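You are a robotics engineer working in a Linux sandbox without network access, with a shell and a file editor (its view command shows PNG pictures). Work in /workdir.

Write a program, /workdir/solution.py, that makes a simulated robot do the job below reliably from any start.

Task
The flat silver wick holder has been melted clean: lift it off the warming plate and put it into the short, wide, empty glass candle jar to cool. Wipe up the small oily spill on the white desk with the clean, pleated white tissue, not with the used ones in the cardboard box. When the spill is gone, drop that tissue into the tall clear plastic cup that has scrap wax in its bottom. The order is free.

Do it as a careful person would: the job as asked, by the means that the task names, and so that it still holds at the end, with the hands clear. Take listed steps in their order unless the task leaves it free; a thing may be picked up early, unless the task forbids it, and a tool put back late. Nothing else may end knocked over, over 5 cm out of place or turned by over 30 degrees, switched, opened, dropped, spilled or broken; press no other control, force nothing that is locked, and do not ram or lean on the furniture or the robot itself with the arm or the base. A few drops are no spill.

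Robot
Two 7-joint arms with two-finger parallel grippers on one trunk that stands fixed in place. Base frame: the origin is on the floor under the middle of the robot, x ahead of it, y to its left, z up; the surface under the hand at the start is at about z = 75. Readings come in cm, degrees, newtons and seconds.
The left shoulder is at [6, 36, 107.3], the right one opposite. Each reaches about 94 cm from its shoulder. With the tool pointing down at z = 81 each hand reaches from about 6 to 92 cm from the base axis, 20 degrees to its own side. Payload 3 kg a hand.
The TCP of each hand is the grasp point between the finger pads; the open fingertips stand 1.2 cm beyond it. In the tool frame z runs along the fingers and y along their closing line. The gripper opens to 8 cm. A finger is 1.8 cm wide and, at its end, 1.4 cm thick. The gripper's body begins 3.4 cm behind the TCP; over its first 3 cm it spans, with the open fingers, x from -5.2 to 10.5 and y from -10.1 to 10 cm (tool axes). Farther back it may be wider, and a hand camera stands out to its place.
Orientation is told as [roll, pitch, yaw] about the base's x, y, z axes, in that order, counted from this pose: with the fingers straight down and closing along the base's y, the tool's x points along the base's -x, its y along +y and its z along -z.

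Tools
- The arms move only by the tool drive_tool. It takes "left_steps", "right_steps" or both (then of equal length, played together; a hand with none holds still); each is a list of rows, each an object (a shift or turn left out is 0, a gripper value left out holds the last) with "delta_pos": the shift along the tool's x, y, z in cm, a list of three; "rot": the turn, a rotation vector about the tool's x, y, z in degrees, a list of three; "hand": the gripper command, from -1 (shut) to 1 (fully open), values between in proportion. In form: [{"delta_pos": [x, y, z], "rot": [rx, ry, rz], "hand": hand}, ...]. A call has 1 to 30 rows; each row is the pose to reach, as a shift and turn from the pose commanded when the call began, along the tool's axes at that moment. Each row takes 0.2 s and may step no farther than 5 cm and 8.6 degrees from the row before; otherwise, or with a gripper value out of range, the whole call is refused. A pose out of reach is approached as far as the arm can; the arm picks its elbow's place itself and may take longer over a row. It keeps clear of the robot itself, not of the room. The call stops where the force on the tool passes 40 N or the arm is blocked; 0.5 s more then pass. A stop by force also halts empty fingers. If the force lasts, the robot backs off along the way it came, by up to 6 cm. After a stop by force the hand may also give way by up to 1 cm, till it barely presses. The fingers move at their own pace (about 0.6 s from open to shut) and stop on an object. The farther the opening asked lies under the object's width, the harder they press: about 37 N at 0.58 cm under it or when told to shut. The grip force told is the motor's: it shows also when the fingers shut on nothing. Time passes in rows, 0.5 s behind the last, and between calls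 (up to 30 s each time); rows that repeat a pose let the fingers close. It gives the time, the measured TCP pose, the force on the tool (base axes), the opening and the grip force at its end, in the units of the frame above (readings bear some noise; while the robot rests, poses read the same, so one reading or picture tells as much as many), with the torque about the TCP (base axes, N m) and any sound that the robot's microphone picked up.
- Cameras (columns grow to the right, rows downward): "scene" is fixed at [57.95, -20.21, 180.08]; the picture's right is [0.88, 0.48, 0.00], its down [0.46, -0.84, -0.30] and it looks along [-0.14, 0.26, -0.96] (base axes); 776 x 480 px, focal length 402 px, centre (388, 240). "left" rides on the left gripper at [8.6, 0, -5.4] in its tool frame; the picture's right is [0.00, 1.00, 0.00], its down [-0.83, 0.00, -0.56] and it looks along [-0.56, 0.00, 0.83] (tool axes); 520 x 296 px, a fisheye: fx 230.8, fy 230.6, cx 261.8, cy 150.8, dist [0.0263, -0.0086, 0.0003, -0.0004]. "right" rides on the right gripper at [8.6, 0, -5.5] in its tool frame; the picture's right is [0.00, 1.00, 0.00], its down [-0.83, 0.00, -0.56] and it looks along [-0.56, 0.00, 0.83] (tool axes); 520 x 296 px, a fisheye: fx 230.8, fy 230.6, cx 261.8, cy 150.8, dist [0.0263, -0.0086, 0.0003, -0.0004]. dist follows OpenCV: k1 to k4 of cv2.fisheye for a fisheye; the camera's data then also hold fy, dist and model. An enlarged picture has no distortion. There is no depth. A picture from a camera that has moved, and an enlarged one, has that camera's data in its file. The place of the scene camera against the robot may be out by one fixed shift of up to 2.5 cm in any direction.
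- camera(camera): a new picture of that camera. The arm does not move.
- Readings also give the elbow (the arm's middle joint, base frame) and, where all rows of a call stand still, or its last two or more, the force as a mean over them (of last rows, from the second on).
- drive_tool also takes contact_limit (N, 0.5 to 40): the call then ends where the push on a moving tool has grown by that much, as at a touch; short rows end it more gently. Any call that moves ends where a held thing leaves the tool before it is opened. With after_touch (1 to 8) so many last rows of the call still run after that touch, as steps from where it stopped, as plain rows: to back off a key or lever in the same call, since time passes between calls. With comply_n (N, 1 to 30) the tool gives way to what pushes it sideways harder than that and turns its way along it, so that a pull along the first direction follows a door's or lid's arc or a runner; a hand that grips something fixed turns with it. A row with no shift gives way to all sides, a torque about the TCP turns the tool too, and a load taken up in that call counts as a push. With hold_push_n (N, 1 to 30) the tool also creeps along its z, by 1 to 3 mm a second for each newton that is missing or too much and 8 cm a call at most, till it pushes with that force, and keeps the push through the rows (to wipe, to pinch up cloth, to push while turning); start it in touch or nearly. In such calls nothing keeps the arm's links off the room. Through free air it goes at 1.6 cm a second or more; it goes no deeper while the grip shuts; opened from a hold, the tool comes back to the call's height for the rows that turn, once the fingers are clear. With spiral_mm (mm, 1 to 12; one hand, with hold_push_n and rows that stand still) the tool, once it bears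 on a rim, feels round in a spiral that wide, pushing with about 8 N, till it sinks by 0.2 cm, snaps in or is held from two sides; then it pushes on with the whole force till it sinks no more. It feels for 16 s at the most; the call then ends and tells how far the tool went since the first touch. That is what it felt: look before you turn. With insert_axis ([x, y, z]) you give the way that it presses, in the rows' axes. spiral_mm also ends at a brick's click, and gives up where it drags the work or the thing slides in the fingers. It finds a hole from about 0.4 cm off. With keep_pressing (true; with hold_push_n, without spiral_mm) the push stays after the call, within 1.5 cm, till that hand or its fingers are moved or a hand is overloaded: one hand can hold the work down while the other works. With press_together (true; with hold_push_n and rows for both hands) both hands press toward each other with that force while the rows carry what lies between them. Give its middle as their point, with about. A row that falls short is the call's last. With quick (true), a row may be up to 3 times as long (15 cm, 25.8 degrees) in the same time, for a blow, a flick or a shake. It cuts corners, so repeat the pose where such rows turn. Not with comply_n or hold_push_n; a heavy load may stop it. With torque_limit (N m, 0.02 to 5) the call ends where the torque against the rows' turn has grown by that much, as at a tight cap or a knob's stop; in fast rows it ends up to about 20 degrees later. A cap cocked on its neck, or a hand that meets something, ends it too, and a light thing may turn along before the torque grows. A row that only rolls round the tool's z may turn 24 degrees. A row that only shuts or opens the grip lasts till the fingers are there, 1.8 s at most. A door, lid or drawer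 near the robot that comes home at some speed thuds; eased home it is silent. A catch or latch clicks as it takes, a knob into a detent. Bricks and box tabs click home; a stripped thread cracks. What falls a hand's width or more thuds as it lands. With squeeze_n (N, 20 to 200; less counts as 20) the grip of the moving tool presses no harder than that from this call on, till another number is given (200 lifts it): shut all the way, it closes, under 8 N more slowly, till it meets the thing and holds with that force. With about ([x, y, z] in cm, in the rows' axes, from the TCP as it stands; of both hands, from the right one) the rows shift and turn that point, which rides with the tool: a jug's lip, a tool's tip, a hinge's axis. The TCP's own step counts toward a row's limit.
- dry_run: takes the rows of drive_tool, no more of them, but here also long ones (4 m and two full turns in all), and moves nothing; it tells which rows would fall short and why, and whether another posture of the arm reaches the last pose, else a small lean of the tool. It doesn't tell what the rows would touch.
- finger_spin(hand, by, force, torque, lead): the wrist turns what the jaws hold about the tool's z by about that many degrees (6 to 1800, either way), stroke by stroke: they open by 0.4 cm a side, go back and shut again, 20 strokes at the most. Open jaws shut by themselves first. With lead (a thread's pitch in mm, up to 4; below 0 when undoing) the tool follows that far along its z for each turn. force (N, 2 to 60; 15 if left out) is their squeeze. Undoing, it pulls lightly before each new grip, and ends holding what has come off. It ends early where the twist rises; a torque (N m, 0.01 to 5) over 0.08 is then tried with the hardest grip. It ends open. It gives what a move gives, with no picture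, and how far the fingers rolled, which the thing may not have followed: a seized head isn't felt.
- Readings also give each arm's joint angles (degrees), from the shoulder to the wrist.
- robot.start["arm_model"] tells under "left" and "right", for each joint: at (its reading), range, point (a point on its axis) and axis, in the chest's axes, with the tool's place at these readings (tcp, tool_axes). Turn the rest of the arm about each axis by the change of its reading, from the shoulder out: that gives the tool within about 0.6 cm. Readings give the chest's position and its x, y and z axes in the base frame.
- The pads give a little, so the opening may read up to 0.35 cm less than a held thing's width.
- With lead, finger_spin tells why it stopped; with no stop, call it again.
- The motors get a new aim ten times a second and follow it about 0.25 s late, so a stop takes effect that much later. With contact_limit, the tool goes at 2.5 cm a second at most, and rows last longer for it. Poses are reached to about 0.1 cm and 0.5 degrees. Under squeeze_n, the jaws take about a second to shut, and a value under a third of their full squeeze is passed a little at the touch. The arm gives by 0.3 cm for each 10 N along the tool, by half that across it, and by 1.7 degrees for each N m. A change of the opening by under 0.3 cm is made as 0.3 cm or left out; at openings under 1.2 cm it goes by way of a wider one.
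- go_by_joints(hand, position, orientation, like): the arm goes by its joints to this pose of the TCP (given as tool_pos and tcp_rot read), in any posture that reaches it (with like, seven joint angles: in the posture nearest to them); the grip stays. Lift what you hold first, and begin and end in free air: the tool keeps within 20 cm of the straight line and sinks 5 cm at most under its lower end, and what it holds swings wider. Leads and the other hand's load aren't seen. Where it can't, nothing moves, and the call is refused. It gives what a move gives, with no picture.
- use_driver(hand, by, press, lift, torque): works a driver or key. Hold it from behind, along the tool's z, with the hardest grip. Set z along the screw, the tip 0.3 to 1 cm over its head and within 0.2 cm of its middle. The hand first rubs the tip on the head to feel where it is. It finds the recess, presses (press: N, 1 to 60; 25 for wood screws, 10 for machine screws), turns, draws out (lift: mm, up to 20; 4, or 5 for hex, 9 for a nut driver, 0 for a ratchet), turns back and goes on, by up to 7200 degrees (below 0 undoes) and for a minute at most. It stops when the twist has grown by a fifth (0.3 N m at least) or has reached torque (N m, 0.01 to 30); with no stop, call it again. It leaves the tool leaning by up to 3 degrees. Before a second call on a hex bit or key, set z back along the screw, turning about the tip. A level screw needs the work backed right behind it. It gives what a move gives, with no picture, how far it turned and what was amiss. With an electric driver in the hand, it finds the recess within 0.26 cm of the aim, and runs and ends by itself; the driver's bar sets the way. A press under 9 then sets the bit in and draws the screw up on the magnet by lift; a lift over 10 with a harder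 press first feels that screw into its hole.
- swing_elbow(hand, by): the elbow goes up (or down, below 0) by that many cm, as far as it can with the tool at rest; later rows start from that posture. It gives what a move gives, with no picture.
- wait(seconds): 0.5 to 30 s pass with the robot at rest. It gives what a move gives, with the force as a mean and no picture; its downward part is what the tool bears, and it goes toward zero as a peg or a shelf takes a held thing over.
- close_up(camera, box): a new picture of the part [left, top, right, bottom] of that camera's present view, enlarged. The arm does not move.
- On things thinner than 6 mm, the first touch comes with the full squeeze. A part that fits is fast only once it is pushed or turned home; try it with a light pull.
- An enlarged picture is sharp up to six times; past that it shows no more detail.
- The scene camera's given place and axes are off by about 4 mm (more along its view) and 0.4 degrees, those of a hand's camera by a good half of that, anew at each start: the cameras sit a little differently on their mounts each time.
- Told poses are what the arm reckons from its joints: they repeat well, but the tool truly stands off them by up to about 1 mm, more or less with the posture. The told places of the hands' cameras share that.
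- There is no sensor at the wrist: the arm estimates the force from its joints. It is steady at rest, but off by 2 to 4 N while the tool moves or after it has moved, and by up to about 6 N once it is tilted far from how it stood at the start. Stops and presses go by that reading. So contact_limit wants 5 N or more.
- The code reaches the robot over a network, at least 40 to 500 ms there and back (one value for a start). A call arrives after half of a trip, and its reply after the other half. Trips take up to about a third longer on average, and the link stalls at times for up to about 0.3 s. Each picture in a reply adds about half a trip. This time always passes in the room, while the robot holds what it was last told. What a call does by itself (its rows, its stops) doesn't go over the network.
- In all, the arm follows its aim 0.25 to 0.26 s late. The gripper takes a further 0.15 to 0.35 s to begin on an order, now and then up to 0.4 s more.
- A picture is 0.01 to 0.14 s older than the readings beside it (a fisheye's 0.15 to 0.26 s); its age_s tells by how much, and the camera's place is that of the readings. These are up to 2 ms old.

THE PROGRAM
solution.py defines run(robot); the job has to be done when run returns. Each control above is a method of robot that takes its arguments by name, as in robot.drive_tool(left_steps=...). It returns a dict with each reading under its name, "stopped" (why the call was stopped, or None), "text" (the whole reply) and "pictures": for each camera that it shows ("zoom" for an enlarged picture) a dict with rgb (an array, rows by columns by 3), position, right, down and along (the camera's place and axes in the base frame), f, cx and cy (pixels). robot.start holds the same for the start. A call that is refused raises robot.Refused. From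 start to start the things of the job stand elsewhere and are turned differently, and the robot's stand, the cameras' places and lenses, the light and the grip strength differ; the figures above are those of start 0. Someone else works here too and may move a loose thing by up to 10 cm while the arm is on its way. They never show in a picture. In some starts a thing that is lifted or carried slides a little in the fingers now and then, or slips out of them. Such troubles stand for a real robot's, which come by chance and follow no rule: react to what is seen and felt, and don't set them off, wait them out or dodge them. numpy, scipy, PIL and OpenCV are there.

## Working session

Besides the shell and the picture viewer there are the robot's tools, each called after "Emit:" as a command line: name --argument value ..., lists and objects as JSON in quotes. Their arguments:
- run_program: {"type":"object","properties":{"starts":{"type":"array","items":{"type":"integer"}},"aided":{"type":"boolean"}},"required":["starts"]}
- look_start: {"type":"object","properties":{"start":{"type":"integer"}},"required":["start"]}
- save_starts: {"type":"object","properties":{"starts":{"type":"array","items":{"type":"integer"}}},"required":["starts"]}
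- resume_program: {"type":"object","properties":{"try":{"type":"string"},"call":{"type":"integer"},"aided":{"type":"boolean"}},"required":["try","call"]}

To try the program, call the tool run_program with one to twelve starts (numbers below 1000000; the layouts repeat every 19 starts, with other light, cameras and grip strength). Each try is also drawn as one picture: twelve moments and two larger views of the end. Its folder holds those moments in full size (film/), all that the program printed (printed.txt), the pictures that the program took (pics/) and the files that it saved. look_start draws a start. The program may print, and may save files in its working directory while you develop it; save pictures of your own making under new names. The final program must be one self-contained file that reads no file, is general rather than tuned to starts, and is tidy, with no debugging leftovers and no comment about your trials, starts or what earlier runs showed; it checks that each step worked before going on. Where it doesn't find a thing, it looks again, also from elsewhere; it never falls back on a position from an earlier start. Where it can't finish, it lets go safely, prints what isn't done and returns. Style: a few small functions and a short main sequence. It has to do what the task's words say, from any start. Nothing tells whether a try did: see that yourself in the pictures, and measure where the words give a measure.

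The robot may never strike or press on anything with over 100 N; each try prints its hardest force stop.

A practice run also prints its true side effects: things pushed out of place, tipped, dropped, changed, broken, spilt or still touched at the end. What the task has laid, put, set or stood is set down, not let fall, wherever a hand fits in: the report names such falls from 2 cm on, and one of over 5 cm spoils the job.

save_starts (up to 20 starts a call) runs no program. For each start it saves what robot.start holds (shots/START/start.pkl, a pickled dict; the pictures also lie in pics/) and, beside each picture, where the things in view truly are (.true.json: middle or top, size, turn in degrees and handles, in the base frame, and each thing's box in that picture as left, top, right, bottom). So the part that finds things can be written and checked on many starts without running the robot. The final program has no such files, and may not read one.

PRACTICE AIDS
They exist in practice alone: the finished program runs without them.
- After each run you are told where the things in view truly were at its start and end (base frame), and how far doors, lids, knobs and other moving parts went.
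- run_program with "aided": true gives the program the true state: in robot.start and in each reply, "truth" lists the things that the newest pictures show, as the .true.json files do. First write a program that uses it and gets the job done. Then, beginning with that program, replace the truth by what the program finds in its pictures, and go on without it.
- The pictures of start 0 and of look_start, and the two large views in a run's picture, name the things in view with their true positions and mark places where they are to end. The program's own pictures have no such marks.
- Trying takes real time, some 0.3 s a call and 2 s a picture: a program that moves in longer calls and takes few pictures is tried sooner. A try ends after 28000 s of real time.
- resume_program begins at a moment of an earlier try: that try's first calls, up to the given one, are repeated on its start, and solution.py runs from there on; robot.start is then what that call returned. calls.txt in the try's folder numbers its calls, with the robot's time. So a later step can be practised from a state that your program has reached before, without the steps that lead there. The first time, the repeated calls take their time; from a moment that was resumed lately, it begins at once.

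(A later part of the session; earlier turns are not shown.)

View /workdir/viz/m.png

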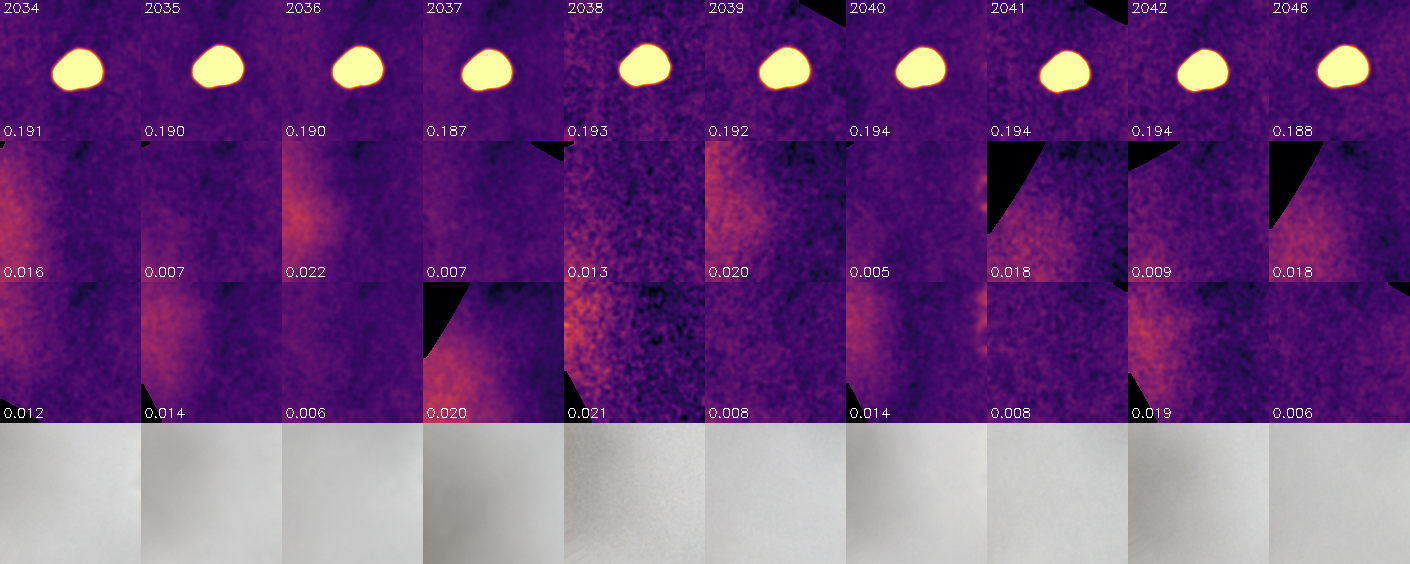

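Emit:
run_program --starts '[2043,2044,2045,2047,2048,2049,2050,2051,2052,500001]'

```text
start 2043: the program ran to its end; ended at 263 s after 145 calls; force stops 0; side effects: none; picture: runs/035_start2043/film.png
truly, at the start (base frame, cm): waxy wick holder middle [62.3, 28.2, 86.6], turned 162.0 degrees; empty candle jar middle [33.7, 32.2, 79.4], turned -93.0 degrees; tissue middle [58.9, -7.7, 75.5], its own corners [[51.7, -6.7, 75.0], [57.5, -14.8, 75.2], [66.1, -8.8, 75.4], [60.1, -0.5, 75.0]], 85% lying open; plastic cup middle [81.4, -17.6, 82.5], turned -48.0 degrees; front box flap middle [87.1, 8.1, 97.4], turned to 181.1 degrees (shut 0.0, open 200.0); warming plate dial middle [55.2, 22.5, 79.5], turned to 0.0 degrees (shut 0.0, open 210.0); warming plate middle [64.1, 25.1, 80.6], turned -82.0 degrees; right box flap middle [100.5, -5.9, 100.2], turned to 136.1 degrees (shut 0.0, open 200.0); warming plate switch middle [66.8, 10.5, 80.6], turned to -0.0 degrees (shut 0.0, open 24.0); used tissue middle [92.8, 7.9, 95.9], its own corners [[90.9, 8.3, 98.5], [91.5, 6.3, 97.9], [96.2, 4.5, 94.3], [92.9, 12.4, 95.4]], 90% lying open; soft wad of shredded paper middle [96.3, 2.9, 89.8]
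truly, at the end (base frame, cm): waxy wick holder middle [33.6, 31.9, 80.3], turned 87.0 degrees; empty candle jar middle [33.5, 32.5, 79.4], turned -92.0 degrees; tissue middle [81.2, -18.2, 79.1], its own corners [[78.7, -17.1, 81.3], [81.1, -20.6, 79.9], [82.8, -19.0, 82.2], [79.8, -18.7, 77.4]], 16% lying open; plastic cup middle [81.4, -17.6, 82.5], turned -48.0 degrees; heat gun switch middle [60.8, 59.0, 80.3], turned to -0.0 degrees (shut 0.0, open 24.0); heat gun middle [60.0, 55.2, 77.4], turned -103.0 degrees; heat gun cord middle [64.9, 80.1, 94.7]; warming plate dial middle [55.2, 22.5, 79.5], turned to 0.0 degrees (shut 0.0, open 210.0)
truly, parts that move: front box flap turns from 0 (shut) to 200 (open) degrees: 181.1 at the start, 181.1 to 181.1 on the way, 181.1 at the end; warming plate dial turns from 0 (shut) to 210 (open) degrees: 0 at the start, 0 to 0 on the way, 0 at the end; right box flap turns from 0 (shut) to 200 (open) degrees: 136.1 at the start, 136.1 to 136.1 on the way, 136.1 at the end; warming plate switch turns from 0 (shut) to 24 (open) degrees: -0 at the start, -0 to -0 on the way, -0 at the end; left box flap turns from 0 (shut) to 200 (open) degrees: 158.1 at the start, 158.1 to 158.1 on the way, 158.1 at the end; tare key slides from 0 (shut) to 2 (open) mm: -0 at the start, -0 to -0 on the way, -0 at the end; heat gun switch turns from 0 (shut) to 24 (open) degrees: -0 at the start, -0 to -0 on the way, -0 at the end

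start 2044: the program ran to its end; ended at 248 s after 165 calls; force stops 0; side effects: none; picture: runs/035_start2044/film.png
truly, at the start (base frame, cm): waxy wick holder middle [71.0, 15.7, 86.6], turned -58.0 degrees; empty candle jar middle [36.1, -0.3, 79.4], turned 53.0 degrees; tissue middle [63.9, -12.7, 75.5], its own corners [[56.7, -11.7, 75.0], [62.5, -19.8, 75.2], [71.1, -13.8, 75.4], [65.1, -5.5, 75.0]], 85% lying open; plastic cup middle [88.5, -28.3, 82.5], turned -124.0 degrees; warming plate middle [69.1, 20.1, 80.6], turned -82.0 degrees; front box flap middle [92.1, 3.1, 97.4], turned to 181.1 degrees (shut 0.0, open 200.0); warming plate dial middle [60.2, 17.5, 79.5], turned to 0.0 degrees (shut 0.0, open 210.0); warming plate switch middle [71.8, 5.5, 80.6], turned to -0.0 degrees (shut 0.0, open 24.0); used tissue middle [97.8, 2.9, 95.9], its own corners [[95.9, 3.3, 98.5], [96.5, 1.3, 97.9], [101.2, -0.5, 94.3], [97.9, 7.4, 95.4]], 90% lying open; left box flap middle [104.4, 19.0, 98.8], turned to 158.1 degrees (shut 0.0, open 200.0); pressed bale of shredded paper middle [100.7, 8.8, 90.4], turned -88.0 degrees; used tissue middle [105.3, 7.9, 95.1], its own corners [[100.4, 9.9, 95.0], [99.8, 3.0, 93.8], [113.0, 5.7, 95.0], [110.1, 14.8, 95.2]], 100% lying open; tare key middle [91.8, 22.9, 76.8], slid to -0.0 (shut 0.0, open 0.2)
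truly, at the end (base frame, cm): waxy wick holder middle [35.7, -0.1, 80.3], turned -44.0 degrees; empty candle jar middle [36.2, -0.5, 79.4], turned 54.0 degrees; tissue middle [88.4, -26.7, 83.0], its own corners [[87.7, -25.2, 86.4], [87.4, -27.1, 78.7], [91.4, -29.4, 80.7], [89.6, -25.1, 85.9]], 15% lying open; plastic cup middle [88.5, -28.3, 82.5], turned -124.0 degrees; heat gun switch middle [65.8, 54.0, 80.3], turned to -0.0 degrees (shut 0.0, open 24.0); heat gun cord middle [69.9, 75.1, 94.7]; heat gun middle [65.0, 50.2, 77.4], turned -103.0 degrees
truly, parts that move: front box flap turns from 0 (shut) to 200 (open) degrees: 181.1 at the start, 181.1 to 181.1 on the way, 181.1 at the end; warming plate dial turns from 0 (shut) to 210 (open) degrees: 0 at the start, 0 to 0 on the way, 0 at the end; warming plate switch turns from 0 (shut) to 24 (open) degrees: -0 at the start, -0 to -0 on the way, -0 at the end; left box flap turns from 0 (shut) to 200 (open) degrees: 158.1 at the start, 158.1 to 158.1 on the way, 158.1 at the end; tare key slides from 0 (shut) to 2 (open) mm: -0 at the start, -0 to -0 on the way, -0 at the end; heat gun switch turns from 0 (shut) to 24 (open) degrees: -0 at the start, -0 to -0 on the way, -0 at the end; right box flap turns from 0 (shut) to 200 (open) degrees: 136.1 at the start, 136.1 to 136.1 on the way, 136.1 at the end

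start 2045: the program ran to its end; ended at 284 s after 172 calls; force stops 0; side effects: none; picture: runs/035_start2045/film.png
truly, at the start (base frame, cm): waxy wick holder middle [68.7, 26.9, 86.6], turned 8.0 degrees; empty candle jar middle [38.3, -5.0, 79.4], turned -48.0 degrees; tissue middle [63.9, -12.7, 75.5], its own corners [[56.7, -11.7, 75.0], [62.5, -19.8, 75.2], [71.1, -13.8, 75.4], [65.1, -5.5, 75.0]], 85% lying open; plastic cup middle [88.7, -25.7, 82.5], turned -110.0 degrees; warming plate dial middle [60.2, 17.5, 79.5], turned to 0.0 degrees (shut 0.0, open 210.0); warming plate middle [69.1, 20.1, 80.6], turned -82.0 degrees
truly, at the end (base frame, cm): waxy wick holder middle [38.0, -5.2, 80.0], turned 11.0 degrees; empty candle jar middle [38.1, -5.2, 79.4], turned -49.0 degrees; tissue middle [89.5, -25.2, 78.6], its own corners [[87.9, -23.4, 78.7], [89.4, -26.1, 77.4], [91.1, -27.6, 80.8], [89.0, -24.1, 79.3]], 11% lying open; plastic cup middle [88.7, -25.7, 82.5], turned -110.0 degrees; heat gun switch middle [65.8, 54.1, 80.3], turned to -0.0 degrees (shut 0.0, open 24.0); heat gun cord middle [69.8, 75.1, 94.7]; heat gun middle [65.0, 50.2, 77.4], turned -103.0 degrees
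truly, parts that move: warming plate dial turns from 0 (shut) to 210 (open) degrees: 0 at the start, 0 to 0 on the way, 0 at the end; warming plate switch turns from 0 (shut) to 24 (open) degrees: -0 at the start, -0 to -0 on the way, -0 at the end; front box flap turns from 0 (shut) to 200 (open) degrees: 181.1 at the start, 181.1 to 181.1 on the way, 181.1 at the end; heat gun switch turns from 0 (shut) to 24 (open) degrees: -0 at the start, -0 to -0 on the way, -0 at the end; left box flap turns from 0 (shut) to 200 (open) degrees: 158.1 at the start, 158.1 to 158.1 on the way, 158.1 at the end; right box flap turns from 0 (shut) to 200 (open) degrees: 136.1 at the start, 136.1 to 136.1 on the way, 136.1 at the end; tare key slides from 0 (shut) to 2 (open) mm: -0 at the start, -0 to -0 on the way, -0 at the end

start 2047: the program ran to its end; ended at 255 s after 144 calls; force stops 0; side effects: none; picture: runs/035_start2047/film.png
truly, at the start (base frame, cm): waxy wick holder middle [67.8, 23.2, 86.6], turned -167.0 degrees; empty candle jar middle [49.1, 30.0, 79.4], turned 28.0 degrees; tissue middle [63.9, -12.7, 75.5], its own corners [[56.7, -11.7, 75.0], [62.5, -19.8, 75.2], [71.1, -13.8, 75.4], [65.1, -5.5, 75.0]], 85% lying open; plastic cup middle [77.3, -16.9, 82.5], turned -178.0 degrees; warming plate dial middle [60.2, 17.5, 79.5], turned to 0.0 degrees (shut 0.0, open 210.0); warming plate middle [69.1, 20.1, 80.6], turned -82.0 degrees
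truly, at the end (base frame, cm): waxy wick holder middle [49.4, 30.1, 80.3], turned -163.0 degrees; empty candle jar middle [48.9, 29.9, 79.4], turned 27.0 degrees; tissue middle [78.0, -16.2, 79.7], its own corners [[75.6, -14.9, 79.0], [77.7, -19.5, 78.6], [80.4, -17.1, 83.6], [77.8, -14.0, 81.6]], 20% lying open; plastic cup middle [77.3, -16.9, 82.5], turned -178.0 degrees; heat gun switch middle [65.8, 54.0, 80.3], turned to -0.0 degrees (shut 0.0, open 24.0); heat gun cord middle [69.9, 75.1, 94.7]; heat gun middle [65.0, 50.2, 77.4], turned -103.0 degrees
truly, parts that move: warming plate dial turns from 0 (shut) to 210 (open) degrees: 0 at the start, 0 to 0 on the way, 0 at the end; warming plate switch turns from 0 (shut) to 24 (open) degrees: -0 at the start, -0 to -0 on the way, -0 at the end; front box flap turns from 0 (shut) to 200 (open) degrees: 181.1 at the start, 181.1 to 181.1 on the way, 181.1 at the end; heat gun switch turns from 0 (shut) to 24 (open) degrees: -0 at the start, -0 to -0 on the way, -0 at the end; right box flap turns from 0 (shut) to 200 (open) degrees: 136.1 at the start, 136.1 to 136.1 on the way, 136.1 at the end; left box flap turns from 0 (shut) to 200 (open) degrees: 158.1 at the start, 158.1 to 158.1 on the way, 158.1 at the end; tare key slides from 0 (shut) to 2 (open) mm: -0 at the start, -0 to -0 on the way, -0 at the end

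start 2048: the program ran to its end; ended at 262 s after 145 calls; force stops 0; side effects: none; picture: runs/035_start2048/film.png
truly, at the start (base frame, cm): waxy wick holder middle [62.3, 17.9, 86.6], turned 71.0 degrees; empty candle jar middle [41.6, 24.4, 79.4], turned -45.0 degrees; tissue middle [58.9, -12.7, 75.5], its own corners [[51.7, -11.7, 75.0], [57.5, -19.8, 75.2], [66.1, -13.8, 75.4], [60.1, -5.5, 75.0]], 85% lying open; plastic cup middle [78.1, -20.8, 82.5], turned 107.0 degrees; warming plate dial middle [55.2, 17.5, 79.5], turned to 0.0 degrees (shut 0.0, open 210.0); warming plate middle [64.1, 20.1, 80.6], turned -82.0 degrees; warming plate switch middle [66.8, 5.5, 80.6], turned to -0.0 degrees (shut 0.0, open 24.0); front box flap middle [87.1, 3.1, 97.4], turned to 181.1 degrees (shut 0.0, open 200.0)
truly, at the end (base frame, cm): waxy wick holder middle [41.9, 24.1, 80.3], turned 106.0 degrees; empty candle jar middle [41.8, 24.8, 79.4], turned -46.0 degrees; tissue middle [77.4, -18.3, 87.5], its own corners [[76.1, -15.6, 90.2], [75.6, -20.5, 84.0], [78.6, -18.4, 82.5], [77.3, -17.7, 89.5]], 14% lying open; plastic cup middle [78.1, -20.8, 82.5], turned 107.0 degrees; heat gun switch middle [60.8, 54.0, 80.3], turned to -0.0 degrees (shut 0.0, open 24.0); heat gun cord middle [64.9, 75.1, 94.7]; heat gun middle [60.0, 50.2, 77.4], turned -103.0 degrees
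truly, parts that move: warming plate dial turns from 0 (shut) to 210 (open) degrees: 0 at the start, 0 to 0 on the way, 0 at the end; warming plate switch turns from 0 (shut) to 24 (open) degrees: -0 at the start, -0 to -0 on the way, -0 at the end; front box flap turns from 0 (shut) to 200 (open) degrees: 181.1 at the start, 181.1 to 181.1 on the way, 181.1 at the end; heat gun switch turns from 0 (shut) to 24 (open) degrees: -0 at the start, -0 to -0 on the way, -0 at the end; tare key slides from 0 (shut) to 2 (open) mm: -0 at the start, -0 to -0 on the way, -0 at the end; left box flap turns from 0 (shut) to 200 (open) degrees: 158.1 at the start, 158.1 to 158.1 on the way, 158.1 at the end; right box flap turns from 0 (shut) to 200 (open) degrees: 136.1 at the start, 136.1 to 136.1 on the way, 136.1 at the end

start 2049: the program ran to its end; ended at 306 s after 175 calls; force stops 0; side effects: none; picture: runs/035_start2049/film.png
truly, at the start (base frame, cm): waxy wick holder middle [64.9, 15.2, 86.6], turned -149.0 degrees; empty candle jar middle [46.3, 14.5, 79.4], turned -81.0 degrees; tissue middle [58.9, -12.7, 75.5], its own corners [[51.7, -11.7, 75.0], [57.5, -19.8, 75.2], [66.1, -13.8, 75.4], [60.1, -5.5, 75.0]], 85% lying open; plastic cup middle [78.8, -29.2, 82.5], turned 150.0 degrees; front box flap middle [87.1, 3.1, 97.4], turned to 181.1 degrees (shut 0.0, open 200.0); warming plate middle [64.1, 20.1, 80.6], turned -82.0 degrees; warming plate dial middle [55.2, 17.5, 79.5], turned to 0.0 degrees (shut 0.0, open 210.0); warming plate switch middle [66.8, 5.5, 80.6], turned to -0.0 degrees (shut 0.0, open 24.0); used tissue middle [92.8, 2.9, 95.9], its own corners [[90.9, 3.3, 98.5], [91.5, 1.3, 97.9], [96.2, -0.5,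 94.3], [92.9, 7.4, 95.4]], 90% lying open; left box flap middle [99.4, 19.0, 98.8], turned to 158.1 degrees (shut 0.0, open 200.0); pressed bale of shredded paper middle [95.7, 8.8, 90.4], turned -88.0 degrees; used tissue middle [100.3, 7.9, 95.1], its own corners [[95.4, 9.9, 95.0], [94.8, 3.0, 93.8], [108.0, 5.7, 95.0], [105.1, 14.8, 95.2]], 100% lying open
truly, at the end (base frame, cm): waxy wick holder middle [46.6, 14.5, 80.3], turned -44.0 degrees; empty candle jar middle [46.2, 14.9, 79.4], turned -81.0 degrees; tissue middle [78.4, -28.7, 78.7], its own corners [[77.9, -28.7, 81.2], [76.3, -30.7, 78.8], [77.8, -27.0, 79.9], [80.1, -28.0, 78.8]], 16% lying open; plastic cup middle [78.8, -29.2, 82.5], turned 150.0 degrees; heat gun switch middle [60.8, 54.0, 80.3], turned to -0.0 degrees (shut 0.0, open 24.0); heat gun cord middle [64.9, 75.1, 94.7]; heat gun middle [60.0, 50.2, 77.4], turned -103.0 degrees
truly, parts that move: front box flap turns from 0 (shut) to 200 (open) degrees: 181.1 at the start, 181.1 to 181.1 on the way, 181.1 at the end; warming plate dial turns from 0 (shut) to 210 (open) degrees: 0 at the start, 0 to 0 on the way, 0 at the end; warming plate switch turns from 0 (shut) to 24 (open) degrees: -0 at the start, -0 to -0 on the way, -0 at the end; left box flap turns from 0 (shut) to 200 (open) degrees: 158.1 at the start, 158.1 to 158.1 on the way, 158.1 at the end; heat gun switch turns from 0 (shut) to 24 (open) degrees: -0 at the start, -0 to -0 on the way, -0 at the end; right box flap turns from 0 (shut) to 200 (open) degrees: 136.1 at the start, 136.1 to 136.1 on the way, 136.1 at the end; tare key slides from 0 (shut) to 2 (open) mm: -0 at the start, -0 to -0 on the way, -0 at the end
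Looking again: the holder is not in the fingers

start 2050: the program ran to its end; ended at 292 s after 145 calls; force stops 0; side effects: none; picture: runs/035_start2050/film.png
truly, at the start (base frame, cm): waxy wick holder middle [69.8, 23.3, 86.6], turned -122.0 degrees; empty candle jar middle [37.6, 2.3, 79.4], turned 99.0 degrees; tissue middle [63.9, -12.7, 75.5], its own corners [[56.7, -11.7, 75.0], [62.5, -19.8, 75.2], [71.1, -13.8, 75.4], [65.1, -5.5, 75.0]], 85% lying open; plastic cup middle [77.1, -10.4, 82.5], turned 142.0 degrees; warming plate middle [69.1, 20.1, 80.6], turned -82.0 degrees; warming plate dial middle [60.2, 17.5, 79.5], turned to 0.0 degrees (shut 0.0, open 210.0); front box flap middle [92.1, 3.1, 97.4], turned to 181.1 degrees (shut 0.0, open 200.0)
truly, at the end (base frame, cm): waxy wick holder middle [37.5, 2.1, 80.3], turned -122.0 degrees; empty candle jar middle [38.0, 2.5, 79.4], turned 100.0 degrees; tissue middle [75.5, -9.4, 82.3], its own corners [[75.3, -7.4, 85.9], [74.3, -12.1, 83.9], [75.7, -7.7, 80.3], [76.1, -7.3, 83.3]], 12% lying open; plastic cup middle [77.1, -10.4, 82.5], turned 142.0 degrees; heat gun switch middle [65.8, 54.1, 80.3], turned to -0.0 degrees (shut 0.0, open 24.0); heat gun cord middle [69.8, 75.1, 94.7]; heat gun middle [65.0, 50.2, 77.4], turned -103.0 degrees
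truly, parts that move: warming plate dial turns from 0 (shut) to 210 (open) degrees: 0 at the start, 0 to 0 on the way, 0 at the end; front box flap turns from 0 (shut) to 200 (open) degrees: 181.1 at the start, 181.1 to 181.1 on the way, 181.1 at the end; warming plate switch turns from 0 (shut) to 24 (open) degrees: -0 at the start, -0 to -0 on the way, -0 at the end; heat gun switch turns from 0 (shut) to 24 (open) degrees: -0 at the start, -0 to -0 on the way, -0 at the end; left box flap turns from 0 (shut) to 200 (open) degrees: 158.1 at the start, 158.1 to 158.1 on the way, 158.1 at the end; tare key slides from 0 (shut) to 2 (open) mm: -0 at the start, -0 to -0 on the way, -0 at the end; right box flap turns from 0 (shut) to 200 (open) degrees: 136.1 at the start, 136.1 to 136.1 on the way, 136.1 at the end

start 2051: the program ran to its end; ended at 220 s after 143 calls; force stops 0; side effects: none; picture: runs/035_start2051/film.png
truly, at the start (base frame, cm): waxy wick holder middle [66.8, 17.7, 86.6], turned -80.0 degrees; empty candle jar middle [45.9, 27.3, 79.4], turned 45.0 degrees; tissue middle [58.9, -12.7, 75.5], its own corners [[51.7, -11.7, 75.0], [57.5, -19.8, 75.2], [66.1, -13.8, 75.4], [60.1, -5.5, 75.0]], 85% lying open; plastic cup middle [71.8, -17.4, 82.5], turned -26.0 degrees; front box flap middle [87.1, 3.1, 97.4], turned to 181.1 degrees (shut 0.0, open 200.0); warming plate middle [64.1, 20.1, 80.6], turned -82.0 degrees; warming plate dial middle [55.2, 17.5, 79.5], turned to 0.0 degrees (shut 0.0, open 210.0)
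truly, at the end (base frame, cm): waxy wick holder middle [46.4, 27.3, 80.3], turned -45.0 degrees; empty candle jar middle [46.0, 27.6, 79.4], turned 44.0 degrees; tissue middle [71.7, -17.5, 78.5], its own corners [[70.0, -18.2, 78.1], [69.7, -15.4, 79.2], [73.7, -15.1, 79.2], [72.7, -16.7, 78.9]], 18% lying open; plastic cup middle [71.8, -17.4, 82.5], turned -26.0 degrees; heat gun switch middle [60.8, 54.0, 80.3], turned to -0.0 degrees (shut 0.0, open 24.0); heat gun cord middle [64.9, 75.1, 94.7]; heat gun middle [60.0, 50.2, 77.4], turned -103.0 degrees
truly, parts that move: front box flap turns from 0 (shut) to 200 (open) degrees: 181.1 at the start, 181.1 to 181.1 on the way, 181.1 at the end; warming plate dial turns from 0 (shut) to 210 (open) degrees: 0 at the start, 0 to 0 on the way, 0 at the end; heat gun switch turns from 0 (shut) to 24 (open) degrees: -0 at the start, -0 to -0 on the way, -0 at the end; warming plate switch turns from 0 (shut) to 24 (open) degrees: -0 at the start, -0 to -0 on the way, -0 at the end; tare key slides from 0 (shut) to 2 (open) mm: -0 at the start, -0 to -0 on the way, -0 at the end; left box flap turns from 0 (shut) to 200 (open) degrees: 158.1 at the start, 158.1 to 158.1 on the way, 158.1 at the end; right box flap turns from 0 (shut) to 200 (open) degrees: 136.1 at the start, 136.1 to 136.1 on the way, 136.1 at the end

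start 2052: the program ran to its end; ended at 242 s after 142 calls; force stops 0; side effects: none; picture: runs/035_start2052/film.png
truly, at the start (base frame, cm): waxy wick holder middle [68.7, 14.8, 86.5], turned -87.0 degrees; empty candle jar middle [37.4, 27.8, 79.4], turned 67.0 degrees; tissue middle [63.9, -12.7, 75.5], its own corners [[56.7, -11.7, 75.0], [62.5, -19.8, 75.2], [71.1, -13.8, 75.4], [65.1, -5.5, 75.0]], 85% lying open; plastic cup middle [63.8, -26.2, 82.5], turned -7.0 degrees; warming plate middle [69.1, 20.1, 80.6], turned -82.0 degrees; warming plate dial middle [60.2, 17.5, 79.5], turned to 0.0 degrees (shut 0.0, open 210.0); front box flap middle [92.1, 3.1, 97.4], turned to 181.1 degrees (shut 0.0, open 200.0); left box flap middle [104.4, 19.0, 98.8], turned to 158.1 degrees (shut 0.0, open 200.0)
truly, at the end (base frame, cm): waxy wick holder middle [37.1, 27.4, 80.3], turned -90.0 degrees; empty candle jar middle [37.1, 28.1, 79.4], turned 68.0 degrees; tissue middle [63.4, -27.0, 78.5], its own corners [[65.4, -25.8, 78.6], [64.6, -29.1, 80.3], [62.7, -26.9, 77.4], [63.9, -26.7, 79.3]], 16% lying open; plastic cup middle [63.8, -26.2, 82.5], turned -7.0 degrees; heat gun switch middle [65.8, 54.0, 80.3], turned to -0.0 degrees (shut 0.0, open 24.0); heat gun cord middle [69.9, 75.1, 94.7]; heat gun middle [65.0, 50.2, 77.4], turned -103.0 degrees
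truly, parts that move: warming plate dial turns from 0 (shut) to 210 (open) degrees: 0 at the start, 0 to 0 on the way, 0 at the end; front box flap turns from 0 (shut) to 200 (open) degrees: 181.1 at the start, 181.1 to 181.1 on the way, 181.1 at the end; left box flap turns from 0 (shut) to 200 (open) degrees: 158.1 at the start, 158.1 to 158.1 on the way, 158.1 at the end; warming plate switch turns from 0 (shut) to 24 (open) degrees: -0 at the start, -0 to -0 on the way, -0 at the end; heat gun switch turns from 0 (shut) to 24 (open) degrees: -0 at the start, -0 to -0 on the way, -0 at the end; tare key slides from 0 (shut) to 2 (open) mm: -0 at the start, -0 to -0 on the way, -0 at the end; right box flap turns from 0 (shut) to 200 (open) degrees: 136.1 at the start, 136.1 to 136.1 on the way, 136.1 at the end

start 500001: the program ran to its end; ended at 752 s after 445 calls; force stops 0; side effects: none; picture: runs/035_start500001/film.png
truly, at the start (base frame, cm): waxy wick holder middle [64.9, 15.2, 86.6], turned -149.0 degrees; empty candle jar middle [46.3, 14.5, 79.4], turned -81.0 degrees; tissue middle [58.9, -12.7, 75.5], its own corners [[51.7, -11.7, 75.0], [57.5, -19.8, 75.2], [66.1, -13.8, 75.4], [60.1, -5.5, 75.0]], 85% lying open; plastic cup middle [78.8, -29.2, 82.5], turned 150.0 degrees; warming plate dial middle [55.2, 17.5, 79.5], turned to 0.0 degrees (shut 0.0, open 210.0); warming plate middle [64.1, 20.1, 80.6], turned -82.0 degrees; warming plate switch middle [66.8, 5.6, 80.6], turned to -0.0 degrees (shut 0.0, open 24.0)
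truly, at the end (base frame, cm): waxy wick holder middle [53.4, 14.2, 78.8], turned 28.0 degrees; empty candle jar middle [46.3, 14.5, 79.4], turned -81.0 degrees; tissue middle [80.0, -29.9, 78.9], its own corners [[79.8, -28.8, 77.4], [78.7, -32.1, 79.5], [80.3, -31.6, 81.3], [81.4, -28.0, 78.5]], 12% lying open; plastic cup middle [78.8, -29.2, 82.5], turned 150.0 degrees; heat gun switch middle [60.8, 54.1, 80.3], turned to -0.0 degrees (shut 0.0, open 24.0); heat gun cord middle [64.8, 75.1, 94.7]; heat gun middle [60.0, 50.2, 77.4], turned -103.0 degrees
truly, parts that move: warming plate dial turns from 0 (shut) to 210 (open) degrees: 0 at the start, 0 to 0 on the way, 0 at the end; warming plate switch turns from 0 (shut) to 24 (open) degrees: -0 at the start, -0 to -0 on the way, -0 at the end; front box flap turns from 0 (shut) to 200 (open) degrees: 181.1 at the start, 181.1 to 181.1 on the way, 181.1 at the end; heat gun switch turns from 0 (shut) to 24 (open) degrees: -0 at the start, -0 to -0 on the way, -0 at the end; left box flap turns from 0 (shut) to 200 (open) degrees: 158.1 at the start, 158.1 to 158.1 on the way, 158.1 at the end; right box flap turns from 0 (shut) to 200 (open) degrees: 136.1 at the start, 136.1 to 136.1 on the way, 136.1 at the end; tare key slides from 0 (shut) to 2 (open) mm: -0 at the start, -0 to -0 on the way, -0 at the end
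Looking again: the holder is not in the fingers
Looking again: the holder is not in the fingers
Looking again: the holder is not in the fingers
Looking again: the holder is not in the fingers
Looking again: the holder is not in the fingers
Looking again: the wick holder is not to be seen
Looking again: the wick holder is no longer where it was
Looking again: the wick holder is not to be seen
Looking again: the wick holder is not to be seen
Looking again: the wick holder is no longer where it was
Looking again: the wick holder is not to be seen
Not done: the wick holder is not in the jar
```

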